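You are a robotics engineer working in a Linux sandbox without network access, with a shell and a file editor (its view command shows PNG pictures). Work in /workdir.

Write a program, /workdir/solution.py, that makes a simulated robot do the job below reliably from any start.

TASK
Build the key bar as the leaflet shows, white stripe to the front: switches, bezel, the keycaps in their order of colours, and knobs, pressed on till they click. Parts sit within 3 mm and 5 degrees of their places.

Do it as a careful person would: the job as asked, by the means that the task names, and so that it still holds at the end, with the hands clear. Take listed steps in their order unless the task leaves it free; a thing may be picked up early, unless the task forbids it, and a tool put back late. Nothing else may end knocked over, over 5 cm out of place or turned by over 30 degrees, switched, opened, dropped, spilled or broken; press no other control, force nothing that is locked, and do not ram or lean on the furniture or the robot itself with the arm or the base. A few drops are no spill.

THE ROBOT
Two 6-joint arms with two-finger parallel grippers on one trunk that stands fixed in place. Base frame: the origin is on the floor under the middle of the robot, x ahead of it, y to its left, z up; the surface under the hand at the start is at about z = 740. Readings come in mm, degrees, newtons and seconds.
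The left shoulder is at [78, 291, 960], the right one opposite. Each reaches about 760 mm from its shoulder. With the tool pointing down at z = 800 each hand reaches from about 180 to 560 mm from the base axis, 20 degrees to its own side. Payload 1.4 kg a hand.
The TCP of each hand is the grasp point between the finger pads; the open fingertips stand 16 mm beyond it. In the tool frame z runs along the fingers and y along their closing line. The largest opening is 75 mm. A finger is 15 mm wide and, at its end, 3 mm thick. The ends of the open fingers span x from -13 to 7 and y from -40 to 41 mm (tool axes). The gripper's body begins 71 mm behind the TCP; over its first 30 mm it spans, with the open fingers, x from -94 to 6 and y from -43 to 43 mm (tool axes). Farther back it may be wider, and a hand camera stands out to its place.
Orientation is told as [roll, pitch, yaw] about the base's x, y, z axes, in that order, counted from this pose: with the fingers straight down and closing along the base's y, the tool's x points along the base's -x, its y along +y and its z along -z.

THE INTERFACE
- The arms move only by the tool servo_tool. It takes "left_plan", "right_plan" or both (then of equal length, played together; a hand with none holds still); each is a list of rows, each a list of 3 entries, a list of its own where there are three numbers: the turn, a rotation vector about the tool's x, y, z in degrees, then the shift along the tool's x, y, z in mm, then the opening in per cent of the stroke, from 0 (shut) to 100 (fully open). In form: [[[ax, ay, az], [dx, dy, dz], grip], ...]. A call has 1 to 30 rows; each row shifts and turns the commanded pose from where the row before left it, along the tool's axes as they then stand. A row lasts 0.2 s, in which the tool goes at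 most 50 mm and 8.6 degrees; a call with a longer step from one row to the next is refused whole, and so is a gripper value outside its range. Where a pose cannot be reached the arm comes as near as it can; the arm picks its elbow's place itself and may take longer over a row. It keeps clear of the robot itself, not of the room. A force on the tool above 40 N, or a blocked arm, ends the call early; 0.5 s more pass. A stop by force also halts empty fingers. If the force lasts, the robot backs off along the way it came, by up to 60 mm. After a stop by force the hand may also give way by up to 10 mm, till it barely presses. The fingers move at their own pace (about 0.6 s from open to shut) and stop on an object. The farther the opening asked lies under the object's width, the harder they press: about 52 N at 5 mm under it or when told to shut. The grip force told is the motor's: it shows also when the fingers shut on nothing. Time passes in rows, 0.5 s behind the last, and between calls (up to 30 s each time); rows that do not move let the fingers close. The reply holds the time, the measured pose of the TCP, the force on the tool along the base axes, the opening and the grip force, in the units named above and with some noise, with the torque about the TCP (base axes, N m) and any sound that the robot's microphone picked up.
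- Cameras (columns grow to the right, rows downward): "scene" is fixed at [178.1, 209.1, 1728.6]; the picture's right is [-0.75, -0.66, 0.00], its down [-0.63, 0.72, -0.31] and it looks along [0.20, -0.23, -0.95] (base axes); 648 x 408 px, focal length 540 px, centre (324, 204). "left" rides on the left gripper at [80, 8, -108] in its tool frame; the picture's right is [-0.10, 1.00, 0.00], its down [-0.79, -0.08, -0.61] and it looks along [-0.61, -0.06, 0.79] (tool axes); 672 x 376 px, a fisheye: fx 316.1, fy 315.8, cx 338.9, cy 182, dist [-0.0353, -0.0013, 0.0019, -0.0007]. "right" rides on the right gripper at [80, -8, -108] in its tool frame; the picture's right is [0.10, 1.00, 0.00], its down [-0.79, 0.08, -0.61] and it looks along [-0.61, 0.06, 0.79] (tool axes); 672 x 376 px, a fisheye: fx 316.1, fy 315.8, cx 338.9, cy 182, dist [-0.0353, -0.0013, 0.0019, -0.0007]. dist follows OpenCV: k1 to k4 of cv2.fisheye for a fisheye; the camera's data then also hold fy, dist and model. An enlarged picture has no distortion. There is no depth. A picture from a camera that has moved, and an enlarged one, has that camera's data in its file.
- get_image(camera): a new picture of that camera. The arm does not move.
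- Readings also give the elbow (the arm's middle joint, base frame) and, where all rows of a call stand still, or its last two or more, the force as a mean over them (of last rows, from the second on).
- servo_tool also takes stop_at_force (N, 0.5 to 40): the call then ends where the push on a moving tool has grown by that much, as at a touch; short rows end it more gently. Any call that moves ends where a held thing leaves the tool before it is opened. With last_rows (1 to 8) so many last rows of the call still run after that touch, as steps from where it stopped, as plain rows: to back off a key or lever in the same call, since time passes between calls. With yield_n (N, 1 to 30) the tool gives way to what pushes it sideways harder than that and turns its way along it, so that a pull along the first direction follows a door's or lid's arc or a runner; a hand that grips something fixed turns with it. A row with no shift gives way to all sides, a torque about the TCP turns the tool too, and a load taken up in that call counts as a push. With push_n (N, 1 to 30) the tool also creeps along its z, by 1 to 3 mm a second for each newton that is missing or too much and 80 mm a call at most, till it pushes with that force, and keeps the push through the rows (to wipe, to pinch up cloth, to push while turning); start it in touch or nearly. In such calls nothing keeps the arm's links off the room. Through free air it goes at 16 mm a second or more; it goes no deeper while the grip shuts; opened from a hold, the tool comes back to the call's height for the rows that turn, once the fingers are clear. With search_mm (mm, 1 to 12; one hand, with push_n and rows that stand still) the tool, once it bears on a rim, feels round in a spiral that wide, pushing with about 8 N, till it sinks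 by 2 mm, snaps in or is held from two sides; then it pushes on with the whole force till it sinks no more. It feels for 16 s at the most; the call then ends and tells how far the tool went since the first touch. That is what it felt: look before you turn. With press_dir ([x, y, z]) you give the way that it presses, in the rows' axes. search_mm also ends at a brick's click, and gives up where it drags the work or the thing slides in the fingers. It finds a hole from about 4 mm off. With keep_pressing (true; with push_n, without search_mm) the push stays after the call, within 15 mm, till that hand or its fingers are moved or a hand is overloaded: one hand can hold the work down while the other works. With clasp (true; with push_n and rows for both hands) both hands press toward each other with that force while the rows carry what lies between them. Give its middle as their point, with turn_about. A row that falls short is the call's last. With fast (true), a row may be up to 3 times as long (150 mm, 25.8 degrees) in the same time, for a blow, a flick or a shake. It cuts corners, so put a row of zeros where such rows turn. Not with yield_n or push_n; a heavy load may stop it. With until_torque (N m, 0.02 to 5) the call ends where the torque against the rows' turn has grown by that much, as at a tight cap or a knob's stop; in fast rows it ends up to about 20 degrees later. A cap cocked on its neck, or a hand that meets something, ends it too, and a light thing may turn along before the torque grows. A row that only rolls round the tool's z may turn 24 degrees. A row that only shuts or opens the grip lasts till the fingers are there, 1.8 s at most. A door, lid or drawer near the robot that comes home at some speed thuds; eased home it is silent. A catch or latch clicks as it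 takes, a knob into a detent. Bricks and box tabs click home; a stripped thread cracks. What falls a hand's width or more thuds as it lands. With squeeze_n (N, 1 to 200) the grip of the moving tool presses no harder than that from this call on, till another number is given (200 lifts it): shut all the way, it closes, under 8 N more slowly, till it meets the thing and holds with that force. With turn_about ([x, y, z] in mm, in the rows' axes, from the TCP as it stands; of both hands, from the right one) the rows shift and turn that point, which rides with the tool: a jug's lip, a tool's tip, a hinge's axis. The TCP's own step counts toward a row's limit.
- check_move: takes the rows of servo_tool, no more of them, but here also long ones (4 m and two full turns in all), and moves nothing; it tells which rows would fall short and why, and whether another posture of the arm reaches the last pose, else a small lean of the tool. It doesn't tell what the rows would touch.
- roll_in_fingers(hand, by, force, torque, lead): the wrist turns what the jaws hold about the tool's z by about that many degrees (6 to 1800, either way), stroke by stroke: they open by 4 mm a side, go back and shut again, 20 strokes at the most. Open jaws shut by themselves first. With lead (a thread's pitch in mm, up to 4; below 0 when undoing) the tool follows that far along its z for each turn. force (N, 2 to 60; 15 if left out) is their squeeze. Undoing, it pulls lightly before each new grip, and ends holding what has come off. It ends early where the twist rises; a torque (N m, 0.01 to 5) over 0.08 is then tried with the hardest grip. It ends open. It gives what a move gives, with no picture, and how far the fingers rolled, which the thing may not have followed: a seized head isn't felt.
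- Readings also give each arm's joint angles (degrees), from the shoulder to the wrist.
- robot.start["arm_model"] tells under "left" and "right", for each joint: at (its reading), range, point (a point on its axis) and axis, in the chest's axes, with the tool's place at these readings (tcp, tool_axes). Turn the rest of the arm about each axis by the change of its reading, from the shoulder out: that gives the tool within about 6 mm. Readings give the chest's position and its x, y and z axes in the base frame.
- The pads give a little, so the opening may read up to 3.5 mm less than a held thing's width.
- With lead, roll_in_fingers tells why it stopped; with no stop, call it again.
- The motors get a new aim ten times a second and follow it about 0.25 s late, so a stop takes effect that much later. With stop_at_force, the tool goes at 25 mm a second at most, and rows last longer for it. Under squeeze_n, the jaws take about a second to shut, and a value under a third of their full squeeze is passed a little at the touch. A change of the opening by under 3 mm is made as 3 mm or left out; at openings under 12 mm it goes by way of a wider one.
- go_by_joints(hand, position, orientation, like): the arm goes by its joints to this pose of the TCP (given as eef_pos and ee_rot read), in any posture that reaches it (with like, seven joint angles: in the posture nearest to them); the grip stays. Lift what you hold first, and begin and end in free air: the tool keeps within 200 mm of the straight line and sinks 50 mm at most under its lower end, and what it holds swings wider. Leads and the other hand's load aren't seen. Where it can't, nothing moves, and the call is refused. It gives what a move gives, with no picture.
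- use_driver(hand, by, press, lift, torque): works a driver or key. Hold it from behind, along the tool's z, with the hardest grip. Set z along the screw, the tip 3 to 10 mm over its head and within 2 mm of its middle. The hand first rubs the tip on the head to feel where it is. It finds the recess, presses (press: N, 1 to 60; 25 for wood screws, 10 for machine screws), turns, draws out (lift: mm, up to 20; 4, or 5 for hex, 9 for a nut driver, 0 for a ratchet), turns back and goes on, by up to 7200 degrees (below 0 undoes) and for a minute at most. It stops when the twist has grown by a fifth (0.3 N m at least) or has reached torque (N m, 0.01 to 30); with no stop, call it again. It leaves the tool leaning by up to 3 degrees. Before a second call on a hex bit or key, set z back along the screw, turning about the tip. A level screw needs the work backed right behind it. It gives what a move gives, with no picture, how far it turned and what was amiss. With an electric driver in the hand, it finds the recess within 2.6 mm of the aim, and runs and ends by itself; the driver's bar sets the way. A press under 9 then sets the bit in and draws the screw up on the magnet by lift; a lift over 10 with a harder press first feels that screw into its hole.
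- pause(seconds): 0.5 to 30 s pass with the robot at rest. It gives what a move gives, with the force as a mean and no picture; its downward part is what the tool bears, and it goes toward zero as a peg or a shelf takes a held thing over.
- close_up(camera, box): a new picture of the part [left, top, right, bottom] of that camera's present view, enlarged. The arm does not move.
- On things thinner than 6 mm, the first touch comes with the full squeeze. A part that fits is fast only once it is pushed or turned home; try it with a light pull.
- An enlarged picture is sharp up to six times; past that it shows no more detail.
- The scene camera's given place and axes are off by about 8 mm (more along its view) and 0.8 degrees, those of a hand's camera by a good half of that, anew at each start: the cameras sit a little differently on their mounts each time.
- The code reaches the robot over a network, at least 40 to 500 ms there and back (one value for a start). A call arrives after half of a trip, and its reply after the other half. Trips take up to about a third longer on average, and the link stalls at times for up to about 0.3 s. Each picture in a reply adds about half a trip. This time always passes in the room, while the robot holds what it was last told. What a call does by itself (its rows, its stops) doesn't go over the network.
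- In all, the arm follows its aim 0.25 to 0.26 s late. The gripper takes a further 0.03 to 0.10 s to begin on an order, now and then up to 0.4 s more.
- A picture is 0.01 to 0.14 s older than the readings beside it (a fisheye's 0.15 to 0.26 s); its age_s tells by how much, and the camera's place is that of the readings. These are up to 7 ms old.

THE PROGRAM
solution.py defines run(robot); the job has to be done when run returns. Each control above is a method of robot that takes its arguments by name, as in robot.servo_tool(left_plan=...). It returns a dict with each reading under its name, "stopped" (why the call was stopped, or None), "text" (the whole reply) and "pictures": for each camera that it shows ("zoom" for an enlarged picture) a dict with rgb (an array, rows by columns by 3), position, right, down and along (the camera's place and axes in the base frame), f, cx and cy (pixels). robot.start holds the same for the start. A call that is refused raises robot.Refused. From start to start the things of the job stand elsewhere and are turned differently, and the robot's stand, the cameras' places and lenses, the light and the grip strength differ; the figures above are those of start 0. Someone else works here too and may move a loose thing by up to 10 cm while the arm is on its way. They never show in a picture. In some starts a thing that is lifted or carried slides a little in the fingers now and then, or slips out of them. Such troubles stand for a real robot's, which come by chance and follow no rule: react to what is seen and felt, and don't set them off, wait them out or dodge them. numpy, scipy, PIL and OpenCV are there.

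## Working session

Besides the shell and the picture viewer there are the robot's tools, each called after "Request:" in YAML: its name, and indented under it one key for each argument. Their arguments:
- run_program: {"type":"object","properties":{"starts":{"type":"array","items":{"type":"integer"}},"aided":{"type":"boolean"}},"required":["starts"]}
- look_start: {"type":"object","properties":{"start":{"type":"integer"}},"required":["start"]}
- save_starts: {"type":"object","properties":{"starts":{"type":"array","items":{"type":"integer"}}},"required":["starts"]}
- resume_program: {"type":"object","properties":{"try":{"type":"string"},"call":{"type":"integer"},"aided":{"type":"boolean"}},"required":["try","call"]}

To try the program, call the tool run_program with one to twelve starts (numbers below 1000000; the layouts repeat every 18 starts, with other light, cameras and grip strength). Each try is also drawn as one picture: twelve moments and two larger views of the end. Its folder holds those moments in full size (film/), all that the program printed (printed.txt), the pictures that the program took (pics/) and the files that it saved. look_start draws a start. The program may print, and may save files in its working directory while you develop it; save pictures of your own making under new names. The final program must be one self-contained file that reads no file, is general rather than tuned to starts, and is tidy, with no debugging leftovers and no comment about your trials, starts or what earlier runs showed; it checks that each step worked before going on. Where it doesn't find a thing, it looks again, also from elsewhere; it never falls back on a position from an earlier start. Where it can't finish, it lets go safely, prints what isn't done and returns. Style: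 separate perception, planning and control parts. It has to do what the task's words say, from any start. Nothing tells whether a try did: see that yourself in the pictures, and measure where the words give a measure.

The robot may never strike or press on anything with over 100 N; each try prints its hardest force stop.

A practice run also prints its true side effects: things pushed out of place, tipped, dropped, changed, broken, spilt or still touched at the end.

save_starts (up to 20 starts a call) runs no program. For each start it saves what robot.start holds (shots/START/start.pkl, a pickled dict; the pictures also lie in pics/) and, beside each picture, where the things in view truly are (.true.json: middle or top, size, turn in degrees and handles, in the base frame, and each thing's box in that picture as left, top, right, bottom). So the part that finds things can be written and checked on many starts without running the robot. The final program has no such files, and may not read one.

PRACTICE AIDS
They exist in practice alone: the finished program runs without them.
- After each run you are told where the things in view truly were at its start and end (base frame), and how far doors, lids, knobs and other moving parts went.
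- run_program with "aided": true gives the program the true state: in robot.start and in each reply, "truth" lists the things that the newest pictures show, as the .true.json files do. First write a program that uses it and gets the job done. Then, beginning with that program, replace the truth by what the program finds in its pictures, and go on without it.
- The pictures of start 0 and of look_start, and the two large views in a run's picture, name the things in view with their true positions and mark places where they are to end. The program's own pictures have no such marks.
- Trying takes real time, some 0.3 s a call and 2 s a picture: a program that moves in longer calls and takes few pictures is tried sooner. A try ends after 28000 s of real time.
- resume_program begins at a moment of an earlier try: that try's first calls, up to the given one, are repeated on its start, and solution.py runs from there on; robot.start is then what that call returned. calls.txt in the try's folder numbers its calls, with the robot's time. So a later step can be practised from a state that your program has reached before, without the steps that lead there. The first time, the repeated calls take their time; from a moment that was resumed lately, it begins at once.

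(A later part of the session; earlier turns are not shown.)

```bash
cd /workdir && cat src/e_things.py
```

```text
# ======================================================================================
# Perception: recognising things, and measuring them from near
# ======================================================================================

@dataclass(eq=False)
class Thing:
    """A part that lies loose, or the case with what has been fitted to it."""
    kind: Kind
    shape: Shape
    pose: np.ndarray
    support: float

    @property
    def upright(self):
        return self.kind.long or tilt_of(self.pose) < 25

    @property
    def propped(self):
        return self.kind.long and tilt_of(self.pose) > 7

    @property
    def middle(self):
        return carry(self.pose, self.shape.middle)

    @property
    def corners(self):
        return carry(self.pose, self.shape.corners)

    @property
    def bottom(self):
        return self.corners[:, 2].min()

    @property
    def frame(self):
        """The frame for its grips: level with the thing's own y, at its origin or, if it is tipped,
        under its middle. A propped thing's leans with it."""
        position = self.pose[:3, 3] if self.upright else (*self.middle[:2], self.bottom)
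        return self.pose if self.propped else make_pose(position, (0, 0, bearing(self.pose[:3, 1]) - 90))

    def resting_pose(self, eye):
        """The pose in which it looks the same from the eye and rests on its support."""
        pose = levelled(self.pose) if self.upright and not self.propped else self.pose
        return settled(self.shape, pose, eye, self.support)

    @property
    def holds(self):
        """A thing that does not lie level is gripped wherever the fingers get at it, to be set down anew."""
        if self.propped:
            return [replace(hold, heights=(np.interp(share, (0, 1), hold.heights), hold.heights[1]), final=False,
                            play=play, cost=hold.cost + 2 * share + 20 / play)
                    for hold in self.kind.holds for share in (0, 0.35) for play in (12, 21)]
        if self.upright:
            return [hold for hold in self.kind.holds if not self.shape.contains(hold.fingertip)]
        top, width, length = np.ptp(self.corners[:, 2]), self.kind.holds[0].width, np.ptp(self.shape.corners[:, 2])
        bands = [(2.5, 13), (top - 7.5, top)]
        across = [Hold(0, (0, 180), width, band, False, cost=index) for index, band in enumerate(bands)]
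        endwise = [Hold(0, (90, 270), length, band, False, cost=2 + index) for index, band in enumerate(bands)]
        return across[:1 if self.kind.round else 2] + endwise * (abs(tilt_of(self.pose) - 90) < 20)


def settled(shape, pose, eye, support):
    """The pose slid along the line of sight till the shape rests at the support's height."""
    ray = carry(pose, shape.middle) - eye
    gap = carry(pose, shape.corners)[:, 2].min() - support
    return shift(*(-ray * gap / ray[2])) @ pose


def spun_level(kind, pose):
    """Of the poses in which a tipped thing looks the same, the one whose y lies most level."""
    spins = [pose @ turn(z=angle) for angle in range(0, 360, 1 if kind.round else kind.period)]
    return pose if kind.long or not 20 < tilt_of(pose) < 170 else min(spins, key=lambda spun: spun[2, 0])


def convincing(fit, kind):
    return fit.support > 0.55 and fit.length > (200 if kind.long else 25)


def vetted(picture, fit, kind, points, blockers):
    """A middling fit of a part of one hue counts only if the picture shows that hue at these points."""
    if kind.hue is None or fit.support > 0.85:
        return fit
    masks = hue_masks(tints(sample(picture.rgb, picture.project(points)[None]))[0, :, :2] - TAN)
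    agrees, shown = masks[kind.hue] | (kind.hue == "grey") & masks["mat"], unhidden(picture.eye, points, blockers)
    log("   hue", kind.name, round(fit.support, 2), (agrees & shown).sum(), shown.sum())  #DEV
    return fit if (agrees & shown).sum() >= 0.3 * shown.sum() else Fit(fit.pose)


def right_way_round(picture, fit, kind, blockers):
    """A knob's outline is the same either way round, but only its top is light."""
    height = 2 * kind.shape.middle[2]
    facing = fit.pose[:3, 2] @ unit(picture.eye - carry(fit.pose, kind.shape.middle))
    face = carry(fit.pose, circle(6.5, height * (facing > 0)))
    shown = picture.contains(picture.project(face)) & unhidden(picture.eye, face, blockers)
    if kind is not KNOB or abs(facing) < 0.3 or shown.mean() < 0.5:
        return fit
    lightness = np.percentile(sample(picture.colours(), picture.project(face)[None])[0, shown, 0], 70)
    log("   face", round(facing, 2), round(lightness), round(fit.support, 2))  #DEV
    mistaken = lightness < 33 if facing > 0 else lightness > 42
    return replace(fit, pose=spun_level(kind, fit.pose @ shift(z=height) @ turn(y=180))) if mistaken else fit


def try_as(picture, spot, thing, leans, blockers):
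    """Fits the thing round that pose, upright or in any of these leans; a long one's height is in doubt, too."""
    shape, kind = thing.shape, thing.kind
    yaws = (-5, 0, 5) if kind.long else range(0, 360 if leans else kind.period, 20 if len(leans) > 3 else 15)
    heights = thing.support + np.array((-28, -14, 0, 14, 28) if kind.long else [0])
    guesses = [settled(shape, spot @ turn(z=yaw) @ lean @ shift(*-shape.middle), picture.eye, height)
               for lean in leans or [turn()] for yaw in yaws for height in heights]
    prior = prior_of((20, 20, 10), (8, 8, 10) if leans else (3, 3, 10))
    count = 3 + 3 * kind.long + min(len(leans), 4)
    fit = search_shape(picture, shape, guesses, prior, blockers, 21 if kind.long else 9, count)
    for reach in (4, 1) if kind.long else (1,):
        if fit.support > 0.4:
            fit = better(fit_shape(picture, shape, fit.pose, prior, blockers, reach), fit, 1.05)
    return right_way_round(picture, replace(fit, pose=spun_level(kind, fit.pose)), kind, blockers)


def recognise(picture, patch, shape_of_bar, blockers, disturbed):
    """The thing that explains the patch best, with its fit. Upright things are tried first, then tipped
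    ones, and if things may have been disturbed, those that lie askew; these have to fit clearly better.
    From afar, a tipped keycap's outline can pass for an upright one's."""
    trials = ([(kind, [], False) for kind in patch.kinds]
              + [(kind, kind.attitudes, False) for kind in patch.kinds if kind.tipped]
              + [(kind, kind.askew, True) for kind in patch.kinds if disturbed])
    thing, best = None, Fit(patch.pose)
    for kind, leans, askew in trials:
        if best.support > (0.7 if leans and tilt_of(best.pose) < 7 else 0.78 if askew else 0.85):
            break
        support = TABLE if kind is CASE else patch.support
        shape = shape_of_bar if kind is CASE else kind.shape if leans or kind.long else kind.shape_on(support)
        fit = try_as(picture, patch.pose, Thing(kind, shape, patch.pose, support), leans, blockers)
        if convincing(fit, kind) and fit.merit > best.merit * (1.15 if askew else 1) and fit.support > 0.62 * askew:
            thing, best = Thing(kind, shape, fit.pose, support), fit
    if disturbed and thing and thing.upright and thing.kind in CAPS.values():
        best = better(best, try_as(picture, patch.pose, thing, thing.kind.attitudes, blockers), 1.08)
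        thing.pose = best.pose
    log("   seen", patch.pose[:2, 3], patch.support, patch.kinds[0].name, "->", thing and thing.kind.name, round(best.support, 2), round(best.length), round(tilt_of(best.pose)))  #DEV
    shot("seen", picture, [(thing.shape, best.pose)] if thing else [(Shape().add_line(rectangle(*patch.size, 0), UP), patch.pose)], blockers, best.support < 0.7, patch=patch)  #DEV
    return thing and (thing, best)


def stripe_evidence(picture, case, blockers):
    """Up to 1 if the stripe is where this pose of the case has it, down to -1 if it is on the other side."""
    eye = carry(inverse(case), picture.eye)
    side = np.sign(eye[1])
    points = carry(case, lattice((-10.2, -3.5), [side * BAR_WIDTH / 2], np.arange(-45, 46, 3))[:, ::-1])
    pixels = picture.project(points)
    shown = (picture.contains(pixels) & unhidden(picture.eye, points, blockers)).reshape(2, -1).all(0)
    slant = (abs(eye[1]) - BAR_WIDTH / 2) / norm(eye)
    if slant < 0.27 or slant * picture.scale_at(case[:3, 3]) < 0.45 or shown.mean() < 0.5:
        return 0.0
    stripe, above = sample(picture.colours(), pixels.reshape(2, -1, 2))[:, shown, 0]
    log("   stripe", side, round(slant, 2), np.median(stripe), np.median(above), slant * picture.scale_at(case[:3, 3]))  #DEV
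    return float(-side * np.interp(np.median(stripe / np.maximum(above, 1)), (1.01, 1.05, 1.15, 1.28), (-1, 0, 0, 1)))


def rivals_of(picture, thing, fit, prior, blockers):
    """Fits that could be mistaken for this one: the bar a key farther on, a small part in another attitude."""
    kind = thing.kind
    if kind is CASE:
        return [search_shape(picture, thing.shape, [fit.pose @ shift(PITCH * keys)], prior, blockers, 3, 1)
                for keys in (-2, -1, 1, 2)]
    if kind.long or thing.shape is not kind.shape or not 0.4 < fit.support < 0.9:
        return []
    spot = shift(*carry(fit.pose, kind.shape.middle))
    fits = [try_as(picture, spot, thing, leans, blockers) for leans in ([], kind.attitudes)]
    log("   attitudes", round(fit.support, 2), round(fit.merit), round(tilt_of(fit.pose)), [(round(f.support, 2), round(f.merit), round(tilt_of(f.pose))) for f in fits])  #DEV
    return [rival for rival in fits
            if rival.support > max(fit.support + 0.1, 0.75) and rival.pose[:3, 2] @ fit.pose[:3, 2] < 0.8]


def find_again(picture, thing, blockers, radius):
    """Fits a thing that should lie within that radius of where it was last seen.
    After a long absence, a rival fit is believed if it is clearly better."""
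    kind = thing.kind
    turning = radius >= 5 and not (kind.round and thing.upright)
    guesses = swivelled(thing.pose, np.array([-1, 0, 1] if turning else [0]) * (radius / 4 if kind.long else 10))
    lean = 0.7 if thing.upright and not thing.propped else 4
    fit = Fit(thing.pose)
    for lifts, height, count in (([0], 1.2, 3), ((-4, -2, 0, 2, 4), 6, 9)):
        if fit.support < 0.7:
            lifted = [shift(z=lift) @ guess for guess in guesses for lift in lifts]
            prior = prior_of((radius, radius, height), (lean, lean, 1 + radius / 2))
            prior += kind.round * prior_of((np.inf,) * 3, (np.inf, np.inf, 0.05), thing.pose)
            fit = better(fit, search_shape(picture, thing.shape, lifted, prior, blockers, radius, count), 1.1)
    if radius >= 5:
        rivals = rivals_of(picture, thing, fit, prior, blockers)
        if rivals: log("   rivals", np.array([rival.merit / max(fit.merit, 1) for rival in rivals]))  #DEV
        fit = better(fit, max(rivals, key=lambda rival: rival.merit, default=fit), 1.3 if kind.long else 1.15)
        fit = right_way_round(picture, fit, kind, blockers)
    return vetted(picture, fit, kind, carry(fit.pose, kind.shape.middle + lattice(*[(-4, 0, 4)] * 3)), blockers)


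def believed(thing, fitted, eye, point):
    """The fitted pose; but a thing that is seen edge-on shows only the direction to that point of it,
    and keeps its distance and its turn."""
    if eye[2] > thing.corners[:, 2].max() + 20:
        return fitted
    ray = unit(carry(fitted @ inverse(thing.pose), point) - eye)
    return shift(*(eye + ray * norm(point - eye) - point)) @ thing.pose


def follow_bar(picture, shape, pose, blockers):
    """Fits the bar in a near picture, taken a small move after the last."""
    fit = fit_shape(picture, shape, pose, prior_of((1.2, 1.2, 0.6), (0.4, 0.4, 0.7)), blockers, 2.5)
    if fit.support < 0.75:
        prior = prior_of((4, 3, 1.2), (0.5, 0.5, 1))
        fit = better(fit, search_shape(picture, shape, [pose], prior, blockers, 7, 5), 1.1)
    return fit


def squared(shape, held):
    """The pose of a held shape once the fingers have turned its nearest axis into their closing line."""
    axis = max(held[:3, :3].T, key=lambda axis: abs(axis[1]))
    across = np.cross(axis * np.sign(axis[1]), (0, 1, 0))
    middle = carry(held, shape.middle)
    return make_pose(middle, unit(across) * np.degrees(np.arcsin(norm(across)))) @ shift(*-middle) @ held


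@dataclass
class Miss:
    """How far a part is from its place on the bar: level in all, across the bar, and above."""
    aside: float
    across: float
    height: float


def miss_of(kind, place, pose):
    """The miss of a part at this pose in the bar's frame; of a long one, at its worse end."""
    points = lattice(SHAFTS if kind.long else [0], [0], [0])
    misses = carry(pose, points) - carry(place, points)
    return Miss(np.linalg.norm(misses[:, :2], axis=1).max(), np.abs(misses[:, 1]).max(), misses[:, 2].max())


def height_on_seat(picture, seat, rest, case, blockers):
    """How high over the seat its part lies, or None if it is not there; `rest` is the bar's shape without it."""
    shape = seat.shape
    prior = prior_of((2, 2, 1), (0.7, 0.7, 1))
    base = fit_shape(picture, rest, case, prior, blockers + [(shape, case @ seat.pose)], 2.5)
    case = base.pose if base.support > 0.5 else case
    place = case @ seat.pose
    fit = fit_shape(picture, shape, place, prior_of((0.5, 0.5, 2), (1, 1, 2)), blockers + [(rest, case)])
    fit = vetted(picture, fit, seat.kind, carry(place, lattice((-2, 0, 2), (-2, 0, 2), [0])), blockers)
    miss = miss_of(seat.kind, seat.pose, inverse(case) @ fit.pose)
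    across_sight = norm(np.cross((fit.pose - place)[:3, 3], unit(place[:3, 3] - picture.eye)))
    log("   inspect", seat.kind.name, outer_step(seat.pose, inverse(case) @ fit.pose), round(fit.support, 2), round(fit.length), "bar", round(base.support, 2))  #DEV
    shot("inspect", picture, [(shape, fit.pose), (rest, base.pose)], blockers)  #DEV
    return miss.height if fit.support > 0.56 and (miss.aside < 2 or across_sight < 2 and not seat.kind.long) else None


def find_in_hand(picture, shape, tool, held, blockers):
    """Fits a held part; tells also whether it has slid away from where it was held.
    In the hand's shadow its colour may not show."""
    prior = prior_of((0.25, 0.25, 0.25), (0.7, 0.7, 1.5), tool)
    steady = fit_shape(picture, shape, tool @ held, prior, blockers, 1.0)
    if steady.support < 0.55:
        steady = better(steady, fit_shape(picture, shape.uncued(), tool @ held, prior, blockers, 1.0), 2.0)
    if steady.support > 0.8:
        return steady, False
    ways = [tool[:3, 2]] + [-UP] * bool(tool[2, 2] > -0.97)
    guesses = [shift(*way * slide) @ tool @ held for way in ways for slide in range(-4, 15, 2)]
    slid = search_shape(picture, shape, guesses, prior_of((1, 0.3, 1.5), (0.7, 3, 1.5), tool), blockers, 2.5, 5)
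    credible = slid.support > 0.6 or norm((slid.pose - steady.pose)[:3, 3]) < 6
    return (slid, True) if credible and slid.merit > 1.3 * steady.merit + 3 else (steady, False)


# ======================================================================================
# Perception: the scene as a whole
# ======================================================================================

@dataclass(eq=False)
class Sighting:
    """A thing as one view shows it; `seen` is its pose in the tool's frame."""
    thing: Thing
    fit: Fit
    seen: np.ndarray
    stripe: float
    picture: Picture

    @property
    def rank(self):
        return self.fit.support ** 3 * self.picture.scale_at(self.thing.middle)

    def doubt(self, long, small):
        """The covariance of an error along the line of sight, as that share of the distance."""
        along = (self.thing.middle - self.picture.eye) * (long if self.thing.kind.long else small)
        return np.outer(along, along)

    def bottom_by(self, sightings):
        """The height of the thing's lowest corner, by where the lines of sight to it cross."""
        thing = self.thing
        same = [other for other in sightings
                if other.thing.kind is thing.kind and norm(other.thing.middle - thing.middle) < 25]
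        weights = [np.linalg.inv(4 * np.eye(3) + other.doubt(0.005, 0.03)) for other in same]
        middle = np.linalg.solve(sum(weights), sum(weight @ other.thing.middle for weight, other in zip(weights, same)))
        return thing.bottom + middle[2] - thing.middle[2]


@dataclass(eq=False)
class View:
    """A hand camera's whole picture with the things recognised in it."""
    hand: object
    read_joints: np.ndarray
    picture: Picture
    gripper: Shape
    sightings: list = field(default_factory=list)

    def top_view(self):
        """Places the picture and its things by the hand's present calibration."""
        tool = self.hand.arm.forward(self.read_joints + self.hand.offsets)
        self.picture.pose = tool @ self.hand.mount
        for sighting in self.sightings:
            sighting.thing.pose = tool @ sighting.seen
        return TopView(self.picture, [(self.gripper, tool)])


class Scene:
    """The case (`bar`), the loose parts, the heights of all else, and the mat's free ground.

    `stripe` tells how sure it is that the case's stripe is where its pose has it.
    """

    def __init__(self, views, seats):
        """The seats are those that hold their parts."""
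        masks, edges = False, []
        for view in views:
            top = view.top_view()
            masks |= np.array([top.seen, top.masks["mat"], top.masks["pink"], top.paper, top.foreign])
            edges.append(top.front_edge())
        seen, mat, pink, paper, foreign = masks
        holders = footprint(*(GRID[part] for part in regions(smoothed(smoothed(pink & ~mat, 0, 6), 34, 20), 1000)))
        sightings = sorted((sighting for view in views for sighting in view.sightings), key=lambda found: -found.rank)
        for sighting, bottom in [(sighting, sighting.bottom_by(sightings)) for sighting in sightings]:
            log("   bottom", sighting.thing.kind.name, sighting.thing.middle, round(sighting.thing.bottom, 1), round(bottom, 1))  #DEV
            self.put_down(sighting.thing, sighting.picture.eye, bottom, holders)
        self.bar, self.stripe = self.turned_by_stripe([found for found in sightings if found.thing.kind is CASE])
        self.loose = []
        for sighting in sightings:
            if self.is_new(sighting, seats) and not (foreign | paper)[cells_of(sighting.thing.middle)]:
                self.loose.append(sighting.thing)
        self.drop_surplus(seats)
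        self.fixtures = self.fixture_heights(seen & ~mat, holders, paper)
        self.ground = smoothed(seen, 30, 0) & ~grown(foreign, 10) & (GRID[..., 0] > self.front_edge(edges) + 5)

    @staticmethod
    def put_down(thing, eye, bottom, holders):
        """Moves a sighted thing along the line of sight onto the table, a holder, or whatever else it lies on."""
        kind = thing.kind
        if thing.upright and not kind.long:
            inside = [holders[cells_of(carry(settled(kind.shape, thing.pose, eye, height), kind.shape.middle))]
                      for height in (TABLE, HOLDER)]
            level, doubt = HOLDER if any(inside) else TABLE, 15
        else:
            on_holder = kind is BEZEL and not thing.propped and bottom > (TABLE + HOLDER) / 2
            level, doubt = HOLDER if on_holder else TABLE, 9 if kind.long else 5
        thing.support = level if bottom < level + doubt else bottom
        if thing.upright and kind is not CASE:
            thing.shape = kind.shape_on(thing.support)
        thing.pose = thing.resting_pose(eye)

    @staticmethod
    def turned_by_stripe(sightings):
        """The best sighting of the case, turned as the stripe tells, and how clearly it does."""
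        if not sightings:
            return None, 0.0
        bar = sightings[0].thing
        along = bar.pose[:3, 0]
        evidence = sum(sighting.stripe * np.sign(sighting.thing.pose[:3, 0] @ along) for sighting in sightings)
        bar.pose = bar.pose @ turn(z=180 * (evidence < 0))
        return bar, abs(evidence)

    def is_new(self, sighting, seats):
        """Whether this is a loose part that has not been listed yet. Over the bar, a part has to lie on top of it;
        where a fitted part is, only a clearly seen, tipped one of another kind counts."""
        thing, bar, eye = sighting.thing, self.bar, sighting.picture.eye
        listed = any(other.kind is thing.kind not in (SWITCH, KNOB) or norm(other.middle[:2] - thing.middle[:2]) < 15
                     for other in self.loose)
        if listed or thing.kind not in kinds_missing(seats):
            return False
        if bar is None or bar.propped:
            return True
        if thing.support < bar.pose[2, 3] - 6 and unhidden(eye, thing.middle[None], [(bar.shape, bar.pose)])[0]:
            return True
        ray, distinct = unit(thing.middle - eye), not thing.upright and sighting.fit.support > 0.75
        seated = any(norm(np.cross(carry(bar.pose @ seat.pose, seat.kind.shape.middle) - eye, ray)) < 8
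                     for seat in seats if seat.kind is thing.kind or not distinct)
        return thing.bottom > bar.pose[2, 3] - 6 and sighting.fit.support > 0.7 and not seated

    def on_bar(self, thing):
        return self.bar not in (None, thing) and footprint(self.bar.corners)[cells_of(thing.middle)]

    def drop_surplus(self, seats):
        """If there seem to be more parts of a kind than are missing, one on the bar is taken to belong to it,
        and two close together for one."""
        for thing in self.loose[::-1]:
            gaps = [norm(other.middle - thing.middle) for other in self.loose
                    if other.kind is thing.kind and other is not thing]
            if len(gaps) >= kinds_missing(seats).count(thing.kind) and (min(gaps) < 25 or self.on_bar(thing)):
                self.loose.remove(thing)

    def fixture_heights(self, not_mat, holders, paper):
        """The heights of the holders with their low borders, of the leaflet, and of what is not known."""
        things = footprint(*(thing.corners for thing in self.things))
        high = ~grown(~holders, 8) | footprint(
            *(thing.corners for thing in self.loose if thing.kind is BEZEL and thing.support == HOLDER))
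        unknown = smoothed(not_mat & ~grown(things | holders, 20), 0, 10)
        paper = paper & ~things
        return np.select([paper, unknown, high, holders],
                         [TABLE + 15 + 2 * distances_to(~paper), TABLE + 18, HOLDER - 0.6, TABLE + 4],
                         TABLE).astype(np.float32)

    @property
    def things(self):
        return self.loose + ([self.bar] if self.bar else [])

    def front_edge(self, edges):
        """Where the table begins; if that does not show clearly, at the nearest of the things."""
        clearness, edge = max(edges, key=lambda found: found[0])
        middles = np.array([thing.middle for thing in self.things] + [GRID[-1, 0]])
        log("   edge", round(clearness, 2), np.mean(edge))  #DEV
        if clearness < 0.05 or (middles[:, 0] < edge[cells_of(middles)[1]] - 10).any():
            return middles[:, 0].min() - 10
        return edge

    def note_seat(self, seat, height=None):
        """Notes that no part lies loose on the seat or, with a height, that its part does, that high over it."""
        place, shape = self.bar.pose @ seat.pose, seat.shape
        self.loose = [thing for thing in self.loose if thing.kind is not seat.kind
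                      or norm((thing.middle - carry(place, shape.middle))[:2]) > 12]
        if height is not None:
            pose = shift(z=max(height, 0)) @ place
            self.loose.append(Thing(seat.kind, shape, pose, carry(pose, shape.corners)[:, 2].min()))

    def avoid(self, points):
        """Notes that something unknown lies under these points."""
        self.fixtures = np.maximum(self.fixtures, footprint(points) * np.float32(TABLE + 18))

    def heights(self, without=()):
        """The height at each cell, with these things left out."""
        heights = self.fixtures.copy()
        for thing in set(self.things) - set(without):
            for vertices, _ in thing.shape.solids:
                corners = carry(thing.pose, vertices)
                heights = np.maximum(heights, footprint(corners) * np.float32(corners[:, 2].max()))
        return heights

    def room_on_mat(self, without, edge_bonus):
        """How far each cell is from the nearest obstacle; the mat's edge may be that much nearer."""
        room = np.minimum(distances_to(self.heights(without) > TABLE + 1), distances_to(~self.ground) + edge_bonus)
        return room * self.ground
```

```bash
cd /workdir && cat src/i_job.py
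```

```text
# ======================================================================================
# Control: looking over the table
# ======================================================================================

class Crew:
    """Both hands; one works while the other keeps out of the way."""

    # Stations: distance from the arm's base, swing inward, height, tilt outward, roll.
    PARK = (240, -30, 970, 0, 0)
    ROUNDS = ([(260, 15, 1000, 0, 0), (300, 38, 1000, 0, 30), (400, 32, 920, 10, -30),
               (380, 26, 1000, 10, 0), (460, 14, 1000, 20, 0), (300, 2, 1000, 0, 30)],
              [(380, 50, 1000, 10, 30), (460, 22, 1000, 20, 30), (520, 2, 930, 28, 0),
               (380, -4, 1000, 10, 30), (220, -10, 1000, 0, 30)])

    def __init__(self, link):
        self.hands = [Hand(link, side) for side in Link.SIDES]
        self.afield, self.calibrated, self.surveys = set(self.hands), False, 0
        self.random = np.random.default_rng(0)

    def park(self, but=None):
        for hand in self.hands:
            if hand in self.afield and hand is not but:
                hand.travel(hand.arm.station(*self.PARK))
                self.afield.remove(hand)

    def take(self, hand):
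        self.park(but=hand)
        self.afield.add(hand)
        return hand

    def align_cameras(self):
        """Dark things behind the fingers hide their outline, so a camera may have to look from several stations."""
        for hand in self.hands:
            for station, enough in zip([None] + self.ROUNDS[0], (0.72, 0.72, 0.7, 0.65, 0.6, 0.55, 0.5)):
                if not hand.aligned:
                    if station:
                        self.take(hand).opening = hand.STROKE
                        hand.travel(hand.arm.station(*station))
                    hand.align_camera(enough)
            if not hand.aligned:
                raise Setback(f"the {hand.side} camera does not see its fingers")

    def worth_a_look(self, hand, patch, wanted, views):
        """Whether the patch could be a wanted thing that has not been sighted often enough."""
        kind = patch.kinds[0]
        sighted = [sighting for view in views if view.hand is hand or self.calibrated for sighting in view.sightings
                   if sighting.thing.kind in patch.kinds and sighting.fit.support > 0.7
                   and norm(sighting.thing.middle[:2] - patch.pose[:2, 3]) < 20]
        if kind is CASE:
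            return len(sighted) < (3 if self.calibrated else 5) or sum(abs(found.stripe) for found in sighted) < 1.8
        return len(sighted) < (2 if self.calibrated or kind is SWITCH else 3) and bool(set(patch.kinds) & set(wanted))

    def observe(self, hand, fitted, views, thorough):
        """Takes a whole view, and recognises its patches in enlarged ones."""
        view = View(hand, hand.read_joints, hand.look(), gripper_shape(hand.width))
        shot("view", view.picture, (), (), True, tool=hand.pose, width=hand.width)  #DEV
        wanted, zooms = [CASE] + kinds_missing(fitted), []
        for patch in TopView(view.picture, hand.blockers).candidates(BEZEL not in wanted, thorough):
            if not self.worth_a_look(hand, patch, wanted, views):
                continue
            outline, long = carry(patch.pose, rectangle(*patch.size + 20, 0)), patch.kinds[0].long
            zoom = next((zoom for zoom in zooms if zoom.contains(zoom.project(outline)).all()), None)
            if zoom is None:
                zoom = hand.look(patch.pose[:3, 3], patch.size[0] + 60 if long else 130)
                zooms += [] if long else [zoom]
            found = recognise(zoom, patch, bar_shape(fitted), hand.blockers, self.calibrated)
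            if found:
                thing, fit = found
                stripe = stripe_evidence(zoom, fit.pose, hand.blockers) if thing.kind is CASE else 0.0
                view.sightings.append(Sighting(thing, fit, inverse(hand.pose) @ fit.pose, stripe, view.picture))
        return view

    def read_stripe(self, bar, evidence):
        """Looks at the case from the side till it is clear where its stripe is, and turns its pose to agree."""
        for hand, station in side_views(self.hands, bar.pose)[self.surveys:50:12]:
            if abs(evidence) < 0.7:
                self.take(hand).opening = 0
                hand.travel(station)
                picture = hand.look(bar.middle, 260)
                fit = find_again(picture, bar, hand.blockers, 14)
                shot("side", picture, [(bar.shape, fit.pose)], hand.blockers)  #DEV
                evidence += convincing(fit, CASE) * stripe_evidence(picture, fit.pose, hand.blockers)
        if abs(evidence) < 0.7:
            raise Setback("the case's stripe was not seen")
        bar.pose = bar.pose @ turn(z=180 * (evidence < 0))

    def survey(self, fitted):
        """Looks from station after station till the case and all loose parts are found beside it.
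        Each later survey looks from somewhat elsewhere."""
        self.align_cameras()
        self.surveys += 1
        views, wanted = [], kinds_missing(fitted)
        for stations in self.ROUNDS:
            for hand in sorted(self.hands, key=lambda hand: hand not in self.afield):
                self.take(hand).opening = 0
                for station in stations:
                    elsewhere = self.random.uniform(-1, 0.5, 5) * (30, 8, 20, 0, 15) * (self.surveys > 1)
                    hand.travel(hand.arm.station(*station + elsewhere))
                    views.append(self.observe(hand, fitted, views, stations is self.ROUNDS[-1]))
            if not self.calibrated:
                Calibration(self.hands, views).apply()
                self.calibrated = True
            scene = Scene(views, fitted)
            log_scene(scene); save_scene(scene, self.hands)  #DEV
            found = [thing.kind for thing in scene.loose if not scene.on_bar(thing)]
            if scene.bar and all(found.count(kind) >= wanted.count(kind) for kind in wanted):
                break
        if scene.bar is None:
            raise Setback("the case was not found")
        if scene.stripe < 0.7:
            self.read_stripe(scene.bar, scene.stripe)
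        return scene


# ======================================================================================
# Control: handling one thing
# ======================================================================================

def locate(hand, scene, thing, point, radius, others=()):
    """Measures a thing that should lie within that radius of where it was last seen, and gives the picture.
    If it is not found, the arm comes to rest and looks again, a little wider."""
    near = [other for other in scene.things if other is not thing and norm(other.middle - point) < 160]
    for _ in range(2):
        picture = hand.look(point, 230 if thing.kind.long else 56 + 2 * radius)
        blockers = hand.blockers + list(others) + [(other.shape, other.pose) for other in near]
        fit = find_again(picture, thing, blockers, radius)
        log("   located", thing.kind.name, outer_step(thing.pose, fit.pose), round(fit.support, 2), round(fit.length))  #DEV
        shot("locate", picture, [(thing.shape, fit.pose)], blockers, fit.support < 0.7, guess=thing.pose, kind=thing.kind.name)  #DEV
        if convincing(fit, thing.kind):
            thing.pose = believed(thing, fit.pose, picture.eye, point)
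            return picture
        hand.link.call("pause", seconds=0.5)
        radius += 6
    raise Setback(f"the {thing.kind.name} is not where it was")


class Handling:
    """One thing in one hand, from taking it to letting it go; `held` is its pose in the tool's frame."""

    SQUEEZE = 46
    PUSHES = (8, 14, 20, 26, 31, 35)
    LANDINGS = 12

    def __init__(self, scene, thing, grip):
        self.scene, self.thing, self.grip = scene, thing, grip
        self.hand, self.kind = grip.hand, thing.kind
        self.held = self.expected = None
        self.farther, self.last_gap, self.snaps = 0.0, np.inf, grip.hand.link.snaps

    @property
    def snapped(self):
        return self.hand.link.snaps > self.snaps

    @property
    def holding(self):
        return self.held is not None and self.hand.width > 1.5 and not self.snapped

    @property
    def pose(self):
        return self.hand.pose @ self.held

    @property
    def ray(self):
        """The line of sight to the held thing, in the tool's frame."""
        return unit(self.held[:3, 3] - self.hand.mount[:3, 3])

    def overhang(self, pose):
        """How far the hand reaches below the held thing when that has this pose."""
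        lowest = carry(pose @ inverse(self.held), gripper_points(self.hand.width))[:, 2].min()
        return max(carry(pose, self.thing.shape.corners)[:, 2].min() - lowest, 0.0)

    def locate(self, radius):
        """Measures the loose thing round the place of the grip."""
        thing = self.thing
        return locate(self.hand, self.scene, thing, thing.middle + thing.frame[:3, 0] * self.grip.hold.x, radius)

    def reach(self):
        """Brings the open fingers round the thing, guided by sight."""
        hand, thing, grip, higher = self.hand, self.thing, self.grip, self.hand.higher[self.kind]
        hand.opening, planned, axis = grip.opening, thing.frame @ grip.pose, thing.pose[:3, 2]
        hand.travel(shift(z=max(32, 0.9 * grip.tilt)) @ planned)
        eye = self.locate(14).eye
        turned = abs(outer_step(planned, thing.frame @ grip.pose)[5]) > 15 or axis @ thing.pose[:3, 2] < 0.85
        if turned or hand.arm.room(thing.frame @ grip.pose) < -8:
            thing.pose = thing.resting_pose(eye)
            raise Replan(f"the {self.kind.name} cannot be taken as planned")
        for slack in np.linspace(1, 2, 8):
            hand.lower(shift(z=higher - 0.6 * grip.hold.leeway) @ thing.frame @ grip.pose, False)
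            self.locate(3)
            miss = outer_step(shift(z=higher) @ thing.frame @ grip.pose, hand.pose)
            log("   pick miss", miss)  #DEV
            if grip.tolerates(miss, unit(hand.pose[:2, 1]), slack):
                return
        raise Setback(f"the fingers did not come round the {self.kind.name}")

    def lift(self):
        """Shuts the fingers, which squares the thing up between them, and lifts it, unless it is fast on the bar.
        In a holder, too wide a grip is on the holder's rim, and too narrow a one is over the part."""
        hand, thing = self.hand, self.thing
        hand.shut(self.SQUEEZE)
        excess = hand.width + 1.1 - self.grip.hold.width
        if abs(excess) > 2.3:
            if thing.support == HOLDER and not self.kind.long:
                hand.higher[self.kind] = np.clip(hand.higher[self.kind] + 1.5 * np.sign(excess), -1.5, 3)
            raise Replan(f"the fingers shut at {hand.width:.1f} mm, not on the {self.kind.name}")
        x, _, z, _, lean, _ = own_step(hand.pose, thing.frame @ self.grip.pose)
        thing.shape = thing.shape if self.kind is CASE else self.kind.shape
        self.expected = make_pose((x, 0, z), (0, lean, 0)) @ inverse(thing.frame @ self.grip.pose) @ thing.pose
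        if not thing.upright:
            self.expected = squared(thing.shape, self.expected)
        self.held, hand.cargo = self.expected, carry(self.expected, thing.shape.corners)
        hand.load = 3.3 if self.kind is CASE else 0.0
        if hand.hoist(32) > 12 and not self.kind.long and self.scene.on_bar(thing):
            self.land(thing.pose)
            self.let_go()
            raise Setback(f"the bar came along with the {self.kind.name}")
        self.check_hold()

    def check_hold(self, others=()):
        """Measures how the thing sits in the fingers, and gives the picture."""
        hand = self.hand
        if hand.width < self.grip.hold.width - 4:
            raise Setback(f"the {self.kind.name} has slipped from the fingers")
        picture = hand.look(carry(hand.pose, (0, 0, 16)), 240 if self.kind.long else 70)
        fit, slid = find_in_hand(picture, self.thing.shape, hand.pose, self.expected, hand.blockers + list(others))
        log("   held", own_step(self.expected, inverse(hand.pose) @ fit.pose), round(fit.support, 2), round(fit.length), "SLID" * slid)  #DEV
        shot("held", picture, [(self.thing.shape, fit.pose)], hand.blockers, fit.support < 0.6 or slid, tool=hand.pose, held=self.expected, kind=self.kind.name)  #DEV
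        if fit.support < 0.3:
            raise Setback(f"the {self.kind.name} does not sit in the fingers as it should")
        self.held = inverse(hand.pose) @ fit.pose
        if slid:
            self.expected, self.farther = self.held, 0.0
        self.held = shift(*self.ray * self.farther) @ self.held
        return picture

    def let_go(self):
        hand = self.hand
        self.held, hand.cargo, hand.load = None, hand.cargo[:0], 0.0
        hand.release(hand.opening or hand.width + 10)
        hand.rise(36)

    def land(self, goal):
        try:
            self.hand.lower(goal @ inverse(self.held), True, self.held[:3, 3])
        except Bump:
            self.hand.play([self.hand.joints])

    def set_down(self, goal):
        """Sets the thing down on the table and checks that it lies there."""
        hand, thing = self.hand, self.thing
        if self.overhang(goal) > self.overhang(self.pose) + 6:
            raise Replan(f"the {self.kind.name} cannot be set down as planned")
        hand.travel(shift(z=30) @ goal @ inverse(self.held))
        self.check_hold()
        goal = shift(z=self.overhang(goal)) @ goal
        for allowed in (4, 4, 5, 6, 8, 10):
            self.land(goal)
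            self.check_hold()
            miss = outer_step(goal, self.pose)
            log("   set down", miss, hand.push)  #DEV
            down = norm(miss[:2]) < allowed and miss[2] < 0.6 * allowed + 1.6
            if down or miss[2] > 8 and hand.push > 5 and not self.kind.long:
                break
        if not down:
            self.scene.avoid(carry(goal, thing.shape.corners))
            raise Setback(f"the {self.kind.name} did not come down on the table")
        if hand.push < 3:
            hand.press([3 + hand.load], self.held[:3, 3])
        log("   touch down", outer_step(goal, self.pose), hand.push)  #DEV
        thing.pose, thing.support = self.pose, TABLE
        if tilt_of(goal) < 30:
            thing.pose = shift(*thing.middle[:2], TABLE) @ turn(z=heading(thing.frame)) @ lying(thing.shape)
        self.let_go()
        eye = self.locate(14).eye
        thing.pose = thing.resting_pose(eye)

    def sight(self, place):
        """Measures the held part and the bar in one picture, and gives the miss."""
        bar = self.scene.bar
        picture = self.check_hold([(bar.shape, bar.pose)])
        fit = follow_bar(picture, bar.shape, bar.pose, self.hand.blockers + [(self.thing.shape, self.pose)])
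        if fit.support > 0.5:
            bar.pose = fit.pose
        log("   bar", round(fit.support, 2), round(fit.length), "SIGHT", outer_step(place, inverse(bar.pose) @ self.pose), "F", self.hand.push)  #DEV
        shot("sight", picture, [(self.thing.shape, self.pose), (bar.shape, fit.pose)], self.hand.blockers)  #DEV
        return miss_of(self.kind, place, inverse(bar.pose) @ self.pose)

    def feel_distance(self, place, height):
        """A picture hardly tells how far away a small part is; a part that rests at its perch does.
        A height well above the perch is taken for it only if it comes twice running."""
        gap = height - self.kind.perch
        again, self.last_gap = abs(gap - self.last_gap) < 0.8, gap
        if not self.kind.long and -1 < gap < (5 if again else 2.5):
            step = np.clip(self.farther - 0.7 * gap / (self.hand.pose[:3, :3] @ self.ray)[2], -3, 6) - self.farther
            self.held, self.farther = shift(*self.ray * step) @ self.held, self.farther + step
            log("   farther", round(self.farther, 2))  #DEV
        return miss_of(self.kind, place, inverse(self.scene.bar.pose) @ self.pose)

    def is_in(self, miss, doubt):
        return miss.aside < 2.2 and miss.across < self.kind.snug + doubt and miss.height < self.kind.entry

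    def try_at(self, place, aim, doubt):
        """Lands the part that far beside its place and presses it if it is in; tells whether it may be let go.
        One that rests on the lead-in is first helped down by a light push."""
        hand, kind = self.hand, self.kind
        self.land(self.scene.bar.pose @ shift(*aim, kind.entry - 2) @ place)
        if not self.snapped:
            miss = self.sight(place)
            if miss.aside < 1.8 and miss.height < kind.perch - 0.2 and not self.is_in(miss, doubt):
                hand.press(self.PUSHES[:1], self.held[:3, 3])
                miss = miss if self.snapped else self.sight(place)
        if not self.snapped:
            miss = self.feel_distance(place, miss.height)
            if not self.is_in(miss, doubt):
                return False
            hand.press(self.PUSHES[:1] if kind is BEZEL else self.PUSHES, self.held[:3, 3], miss.height - kind.proud)
        if self.snapped:
            return True
        miss = self.sight(place)
        return miss.height < kind.proud + 1.2 if kind is BEZEL else self.is_in(miss, 0.0)

    def fit_on(self, place):
        """Lands the part on its place in the bar's frame till it is in, and lets it go."""
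        hand, bar, seeker = self.hand, self.scene.bar, Seeker()
        hand.travel(bar.pose @ shift(0, -58 * self.kind.long, 42) @ place @ inverse(self.held))
        locate(hand, self.scene, bar, carry(bar.pose, place[:3, 3]), 10, [(self.thing.shape, self.pose)])
        self.sight(place)
        for landing in range(self.LANDINGS):
            if self.overhang(self.pose) > self.kind.entry - 0.6:
                raise Replan(f"the {self.kind.name} has slid too far up between the fingers")
            if self.try_at(place, seeker.aim, 0.08 * landing):
                return self.let_go()
            seeker.missed_at(outer_step(place, inverse(bar.pose) @ self.pose)[:2])
            log("   aim", seeker.aim)  #DEV
        raise Setback(f"the {self.kind.name} did not go on")


# ======================================================================================
# Control: the job
# ======================================================================================

class Job:
    """Fills the seats in the leaflet's order; after a setback it looks over the table again.

    `tried` holds, for each seat that a part was brought to, how many snaps had been heard till then.
    """

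    SETBACKS_PER_STEP = 8

    def __init__(self, robot):
        self.link = Link(robot)
        self.crew = Crew(self.link)
        self.scene = self.planner = self.handling = None
        self.fitted, self.tried, self.failed_grips, self.in_doubt = [], {}, [], True

    @property
    def remaining(self):
        return [seat for seat in SEATS if seat not in self.fitted]

    def take(self, thing, grip):
        self.crew.take(grip.hand)
        log("TAKE", thing.kind.name, P(thing.pose), grip.hand.side, "x", grip.hold.x, "tilt", grip.tilt, "joints", grip.hand.arm.joints_for(thing.frame @ grip.pose))  #DEV
        self.handling = Handling(self.scene, thing, grip)
        self.failed_grips.append(thing.frame @ grip.pose)
        self.handling.reach()
        self.handling.lift()
        self.failed_grips.pop()
        return self.handling

    def make_room(self, thing):
        """Sets aside a neighbour that keeps the fingers from the thing."""
        other = self.planner.hindrance(thing)
        if other:
            move = self.planner.move_aside(other, self.scene.bar.pose)
            self.take(other, move.grip).set_down(move.goal)
            raise Replan(f"the {other.kind.name} had to make way for the {thing.kind.name}")

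    def fetch(self, thing, place):
        """Takes the thing in a grip that can put it in the place, if need be after setting it down elsewhere."""
        for enough in (Planner.REGRIP, 20, 20, 20, 20, np.inf):
            self.make_room(thing)
            move = self.planner.move_for(thing, place, enough)
            log("PLAN", round(move.cost, 1), "last" if move.last else "stage", P(move.goal))  #DEV
            handling = self.take(thing, move.grip)
            if move.last:
                return handling, move.goal
            handling.set_down(move.goal)
        raise Setback(f"the {thing.kind.name} could not be taken in the right way")

    def arrange_case(self):
        """Lays the case with its stripe to the front where the hands can work on it."""
        bar, spot = self.scene.bar, self.planner.work_spot(self.remaining)
        if spot is None:
            return
        for thing, blocked in self.planner.in_the_way(spot[None]).items():
            if blocked[0]:
                move = self.planner.move_aside(thing, spot)
                self.take(thing, move.grip).set_down(move.goal)
        handling, goal = self.fetch(bar, spot)
        handling.set_down(goal)
        if not faces_front(bar.pose) or norm(bar.pose[:2, 3] - spot[:2, 3]) > 12:
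            raise Setback("the case does not lie as it should")

    def inspect(self, hand, seat):
        """How high over the seat its part lies; None if it is not there."""
        bar = self.scene.bar
        middle = carry(bar.pose @ seat.pose, seat.kind.shape.middle)
        picture = hand.look(middle, 240 if seat.kind.long else 80)
        rest = bar_shape([other for other in self.fitted if other is not seat])
        return height_on_seat(picture, seat, rest, bar.pose, hand.blockers)

    def is_home(self, seat, height):
        """The bezel has to lie flat; any other part has to be there and to have snapped."""
        return height is not None and (height < 3.5 if seat.kind is BEZEL else self.link.snaps > self.tried[seat])

    def hover_over(self, seat):
        """Brings a hand with shut fingers over the seat; gives it, and its pose on top of the part."""
        bar = self.scene.bar
        place = seat.pose @ shift(68 * (seat.kind is BEZEL))
        hand, stance = self.planner.stance_over(bar.pose @ place, seat.kind.shape.corners[:, 2].max())
        self.crew.take(hand).opening = 0
        hand.travel(shift(z=36) @ bar.pose @ place @ stance)
        locate(hand, self.scene, bar, carry(bar.pose, place[:3, 3]), 10)
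        return hand, bar.pose @ place @ stance

    def push_home(self, seat):
        """Presses on a part that lies on the seat with shut fingers; tells whether it is home.
        One that will not go home counts as loose again."""
        hand, tool = self.hover_over(seat)
        height = self.inspect(hand, seat)
        if height is not None and not self.is_home(seat, height):
            with suppress(Bump):
                hand.lower(shift(z=height) @ tool, True)
            if self.link.snaps == self.tried[seat]:
                hand.press(Handling.PUSHES)
            hand.rise(36)
            height = self.inspect(hand, seat)
        if height is not None:
            self.scene.note_seat(seat, None if self.is_home(seat, height) else height)
        return self.is_home(seat, height)

    def install(self, seat):
        """Puts a part on the seat; tells whether it is home."""
        bar = self.scene.bar
        thing = self.planner.handiest(seat.kind, bar.pose @ seat.pose)
        handling, goal = self.fetch(thing, bar.pose @ seat.pose)
        self.tried[seat] = self.link.snaps
        handling.fit_on(inverse(bar.pose) @ goal)
        self.scene.loose.remove(thing)
        return self.is_home(seat, self.inspect(handling.hand, seat))

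    def fill(self, seat):
        log("SEAT", SEATS.index(seat), seat.kind.name, self.link.readings["time_s"])  #DEV
        if not (seat in self.tried and self.push_home(seat) or self.install(seat) or self.push_home(seat)):
            raise Setback(f"the {seat.kind.name} is not on its seat")
        self.fitted.append(seat)
        self.failed_grips.clear()
        self.scene.bar.shape = bar_shape(self.fitted)

    def check_bar(self):
        """Looks at the finished bar once more; a part that is not on its seat is to be fitted again."""
        for seat in SEATS[len(SOCKETS) + 1:]:
            if self.inspect(self.hover_over(seat)[0], seat) is None:
                self.fitted.remove(seat)
                raise Setback(f"the {seat.kind.name} is not on its seat")
        if not faces_front(self.scene.bar.pose):
            raise Setback("the bar has turned")

    def free_hands(self):
        """Sets down what is held, on a free spot or else right below, and lifts the hand clear."""
        handling, self.handling = self.handling, None
        if handling is None:
            return
        hand, thing = handling.hand, handling.thing
        for spare in (1, 4, 8):
            with suppress(Setback):
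                if handling.holding:
                    hand.rise(30)
                    thing.pose = handling.pose
                    tool = shift(z=handling.overhang(thing.pose) + spare) @ hand.pose
                    grip = replace(handling.grip, pose=inverse(thing.frame) @ tool)
                    handling.set_down(self.planner.move_aside(thing, self.scene.bar.pose, [grip]).goal)
        with suppress(Bump):
            if handling.holding:
                self.in_doubt = True
                hand.rise(TABLE - 3 - carry(hand.pose, hand.cargo)[:, 2].min(), 5, stop_at_force=8)
        handling.let_go()

    def look_over_table(self):
        """If the case is not found as it was last known, the part last tried may be on it after all."""
        try:
            return self.crew.survey(self.fitted)
        except Setback:
            if len(self.tried) == len(self.fitted):
                raise
            return self.crew.survey(list(self.tried))

    def work(self):
        if self.in_doubt:
            self.scene = self.look_over_table()
            self.planner = Planner(self.crew.hands, self.scene, self.failed_grips)
        self.arrange_case()
        for seat in self.remaining:
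            self.fill(seat)
        self.check_bar()

    def carry_out(self):
        """Works till the bar is built or one step has failed too often; tells whether it is built."""
        setbacks = [0] * (len(SEATS) + 1)
        while max(setbacks) < self.SETBACKS_PER_STEP:
            try:
                self.work()
                return True
            except Exception as trouble:
                print(f"Setback: {trouble}.")
                log("SETBACK", trouble); log_trouble(trouble)  #DEV
                setbacks[len(self.fitted)] += 1
                self.in_doubt = not isinstance(trouble, Replan) or setbacks[len(self.fitted)] % 3 == 0
            with suppress(Exception):
                self.free_hands()
        return False


def run(robot):
    job = Job(robot)
    built = job.carry_out()
    with suppress(Exception):
        job.crew.park()
    if built:
        print("The key bar is built.")
    else:
        print("Not done:", ", ".join(seat.kind.name for seat in job.remaining) or "the last check of the bar")
```

```bash
cd /workdir && sed -n 120,164p src/d_topview.py; sed -n 1,60p src/d_topview.py
```

```text
    def mask(self, *names):
        return np.any([self.masks[name] for name in names], axis=0)

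    def patches(self, mask, smallest, largest, kinds):
        """The mask's patches of such an area, but none on the leaflet or on a neighbouring mat."""
        elsewhere, found = self.foreign | grown(self.paper, 15) | (np.abs(GRID[..., 0] - 520) > 290), []
        for inside in regions(mask, smallest, largest):
            centre, size, angle = rectangle_round(inside)
            along = STRIPE_TO_FRONT + wrapped(angle + 90 * (size[1] > size[0]) - STRIPE_TO_FRONT, 180)
            pose = make_pose((*centre, TABLE + 6), (0, 0, along))
            pink = max(self.masks["pink"][cells_of(carry(pose, circle(radius, 0)))].mean() for radius in (8, 16))
            if elsewhere[inside].mean() < 0.3:
                found.append(Patch(pose, np.sort(size)[::-1], HOLDER if pink > 0.35 else TABLE, kinds))
        return found

    def bars(self, mask, kind):
        """The mask's patches that have about the size of a long part."""
        patches = self.patches(smoothed(smoothed(mask, 3, 5), 26, 28), 6000, 26000, [kind])
        return [patch for patch in patches if 185 < patch.size[0] < 290 and patch.size[1] < 130]

    def candidates(self, covered, thorough):
        """Patches that could be parts; `covered` tells whether the bezel lies on the case, whose top may shine."""
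        case = self.mask("brown", "grey", "dark", *CAPS) if covered else self.masks["grey"]
        shine = smoothed(self.masks["white"], 0, 8) & ~grown(self.paper, 15)
        found = self.bars(case, CASE) or self.bars(case | shine, CASE)
        found += [] if covered else self.bars(self.masks["brown"], BEZEL)
        pale = (self.mask("white", "dark") | self.masks["grey"] & grown(self.masks["white"], 6)) & ~grown(self.paper, 9)
        pale &= thorough | ~footprint(*(carry(patch.pose, rectangle(*patch.size + 6, 0)) for patch in found))
        for colour in set(CAPS) - {"white"}:
            found += self.patches(smoothed(self.masks[colour], 3, 7), 120, 1200, [CAPS[colour]])
        near_white = grown(smoothed(self.masks["white"], 0, 3), 14) & self.steep
        return found + [patch for patch in self.patches(smoothed(pale, 8, 8), 110, 1500, [SWITCH, KNOB, CAPS["white"]])
                        if patch.size[0] < 60 and (thorough or near_white[cells_of(patch.pose[:3, 3])])]

    def front_edge(self):
        """How clearly the table's bright front edge shows, and how far ahead it lies for each column."""
        light = cv2.GaussianBlur(self.tints[..., 2], (0, 0), 1.0)
        drop = np.where(self.seen & np.roll(self.seen, 5, 0), np.clip(light - np.roll(light, 5, 0), -0.1, 0.2), 0)
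        columns = np.flatnonzero(np.abs(GRID[0, :, 1]) < 400)[::3]
        rows = np.flatnonzero((GRID[:, 0, 0] > 200) & (GRID[:, 0, 0] < 460))
        slopes = np.tan(np.radians(np.arange(-6, 6.1, 0.5)))
        lifts = np.round(slopes[:, None] * GRID[0, columns, 1] / CELL).astype(int)
        scores = drop[np.maximum(rows[None, :, None] + lifts[:, None], 0), columns].mean(2)
        slope, row = np.unravel_index(scores.argmax(), scores.shape)
        return float(scores.max()), GRID[rows[row], 0, 0] + slopes[slope] * GRID[0, :, 1]
# ======================================================================================
# Perception: telling things by their colour in a view from above
# ======================================================================================

CELL = 1.5
GRID = np.dstack(np.meshgrid(np.arange(170, 880, CELL), np.arange(-640, 640, CELL), [TABLE + 6], indexing="ij"))

# Each hue as log(red / green) and log(blue / green), counted from the mat's own, which is tan.
TAN = np.array([0.07, -0.17])
HUES = dict(mat=(0, 0), red=(0.9, 0.07), orange=(0.47, -0.6), yellow=(0.08, -0.9), green=(-0.66, -0.37),
            blue=(-0.45, 0.66), brown=(0.3, -0.1), pink=(0.3, 0.25), grey=(-0.08, 0.14),
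            mint=(-0.45, 0.02), teal=(-0.7, 0.25))


def tints(rgb):
    """log(red / green), log(blue / green) and log brightness."""
    logs = np.log(rgb.astype(np.float32) + 8)
    return np.stack([logs[..., 0] - logs[..., 1], logs[..., 2] - logs[..., 1], logs.mean(-1)], -1)


def white_balance(picture, blockers):
    """Gains for red, green and blue that make the mat, which covers most of the table's middle, look tan."""
    middle = lattice(np.arange(350, 620, 4), np.arange(-200, 201, 4), [TABLE])
    pixels = picture.project(middle)
    shown = picture.contains(pixels) & unhidden(picture.eye, middle, blockers)
    red, blue = TAN - np.median(tints(sample(picture.rgb, pixels[None]))[0, shown, :2], axis=0)
    return np.exp(np.array([red, 0, blue]) - (red + blue) / 3)


def mat_tint(values):
    """The usual tint among those values that could be the mat's."""
    tan = (np.abs(values[:, :2] - TAN) < 0.07).all(1) & (values[:, 2] > 4.3)
    return np.median(values[tan] if tan.sum() > 50 else values, axis=0)


def hue_masks(values):
    """For each hue, which of the tints lie nearest to it."""
    nearest = np.argmin([np.linalg.norm(values - hue, axis=-1) for hue in HUES.values()], 0)
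    return {name: nearest == index for index, name in enumerate(HUES)}


def distances_to(mask):
    return np.minimum(cv2.distanceTransform((~mask).astype(np.uint8), cv2.DIST_L2, 5), 1000) * CELL


def grown(mask, distance):
    return distances_to(mask) <= distance


def smoothed(mask, gaps, specks):
    """The mask with its narrow gaps filled and its thin specks taken away."""
    return grown(~grown(~grown(mask, gaps / 2), gaps / 2 + specks / 2), specks / 2)


def cells_of(points):
    """The grid's row and column for each point."""
    index = np.round((np.asarray(points)[..., :2] - GRID[0, 0, :2]) / CELL).astype(int)
    return tuple(np.moveaxis(np.clip(index, 0, np.array(GRID.shape[:2]) - 1), -1, 0))
```

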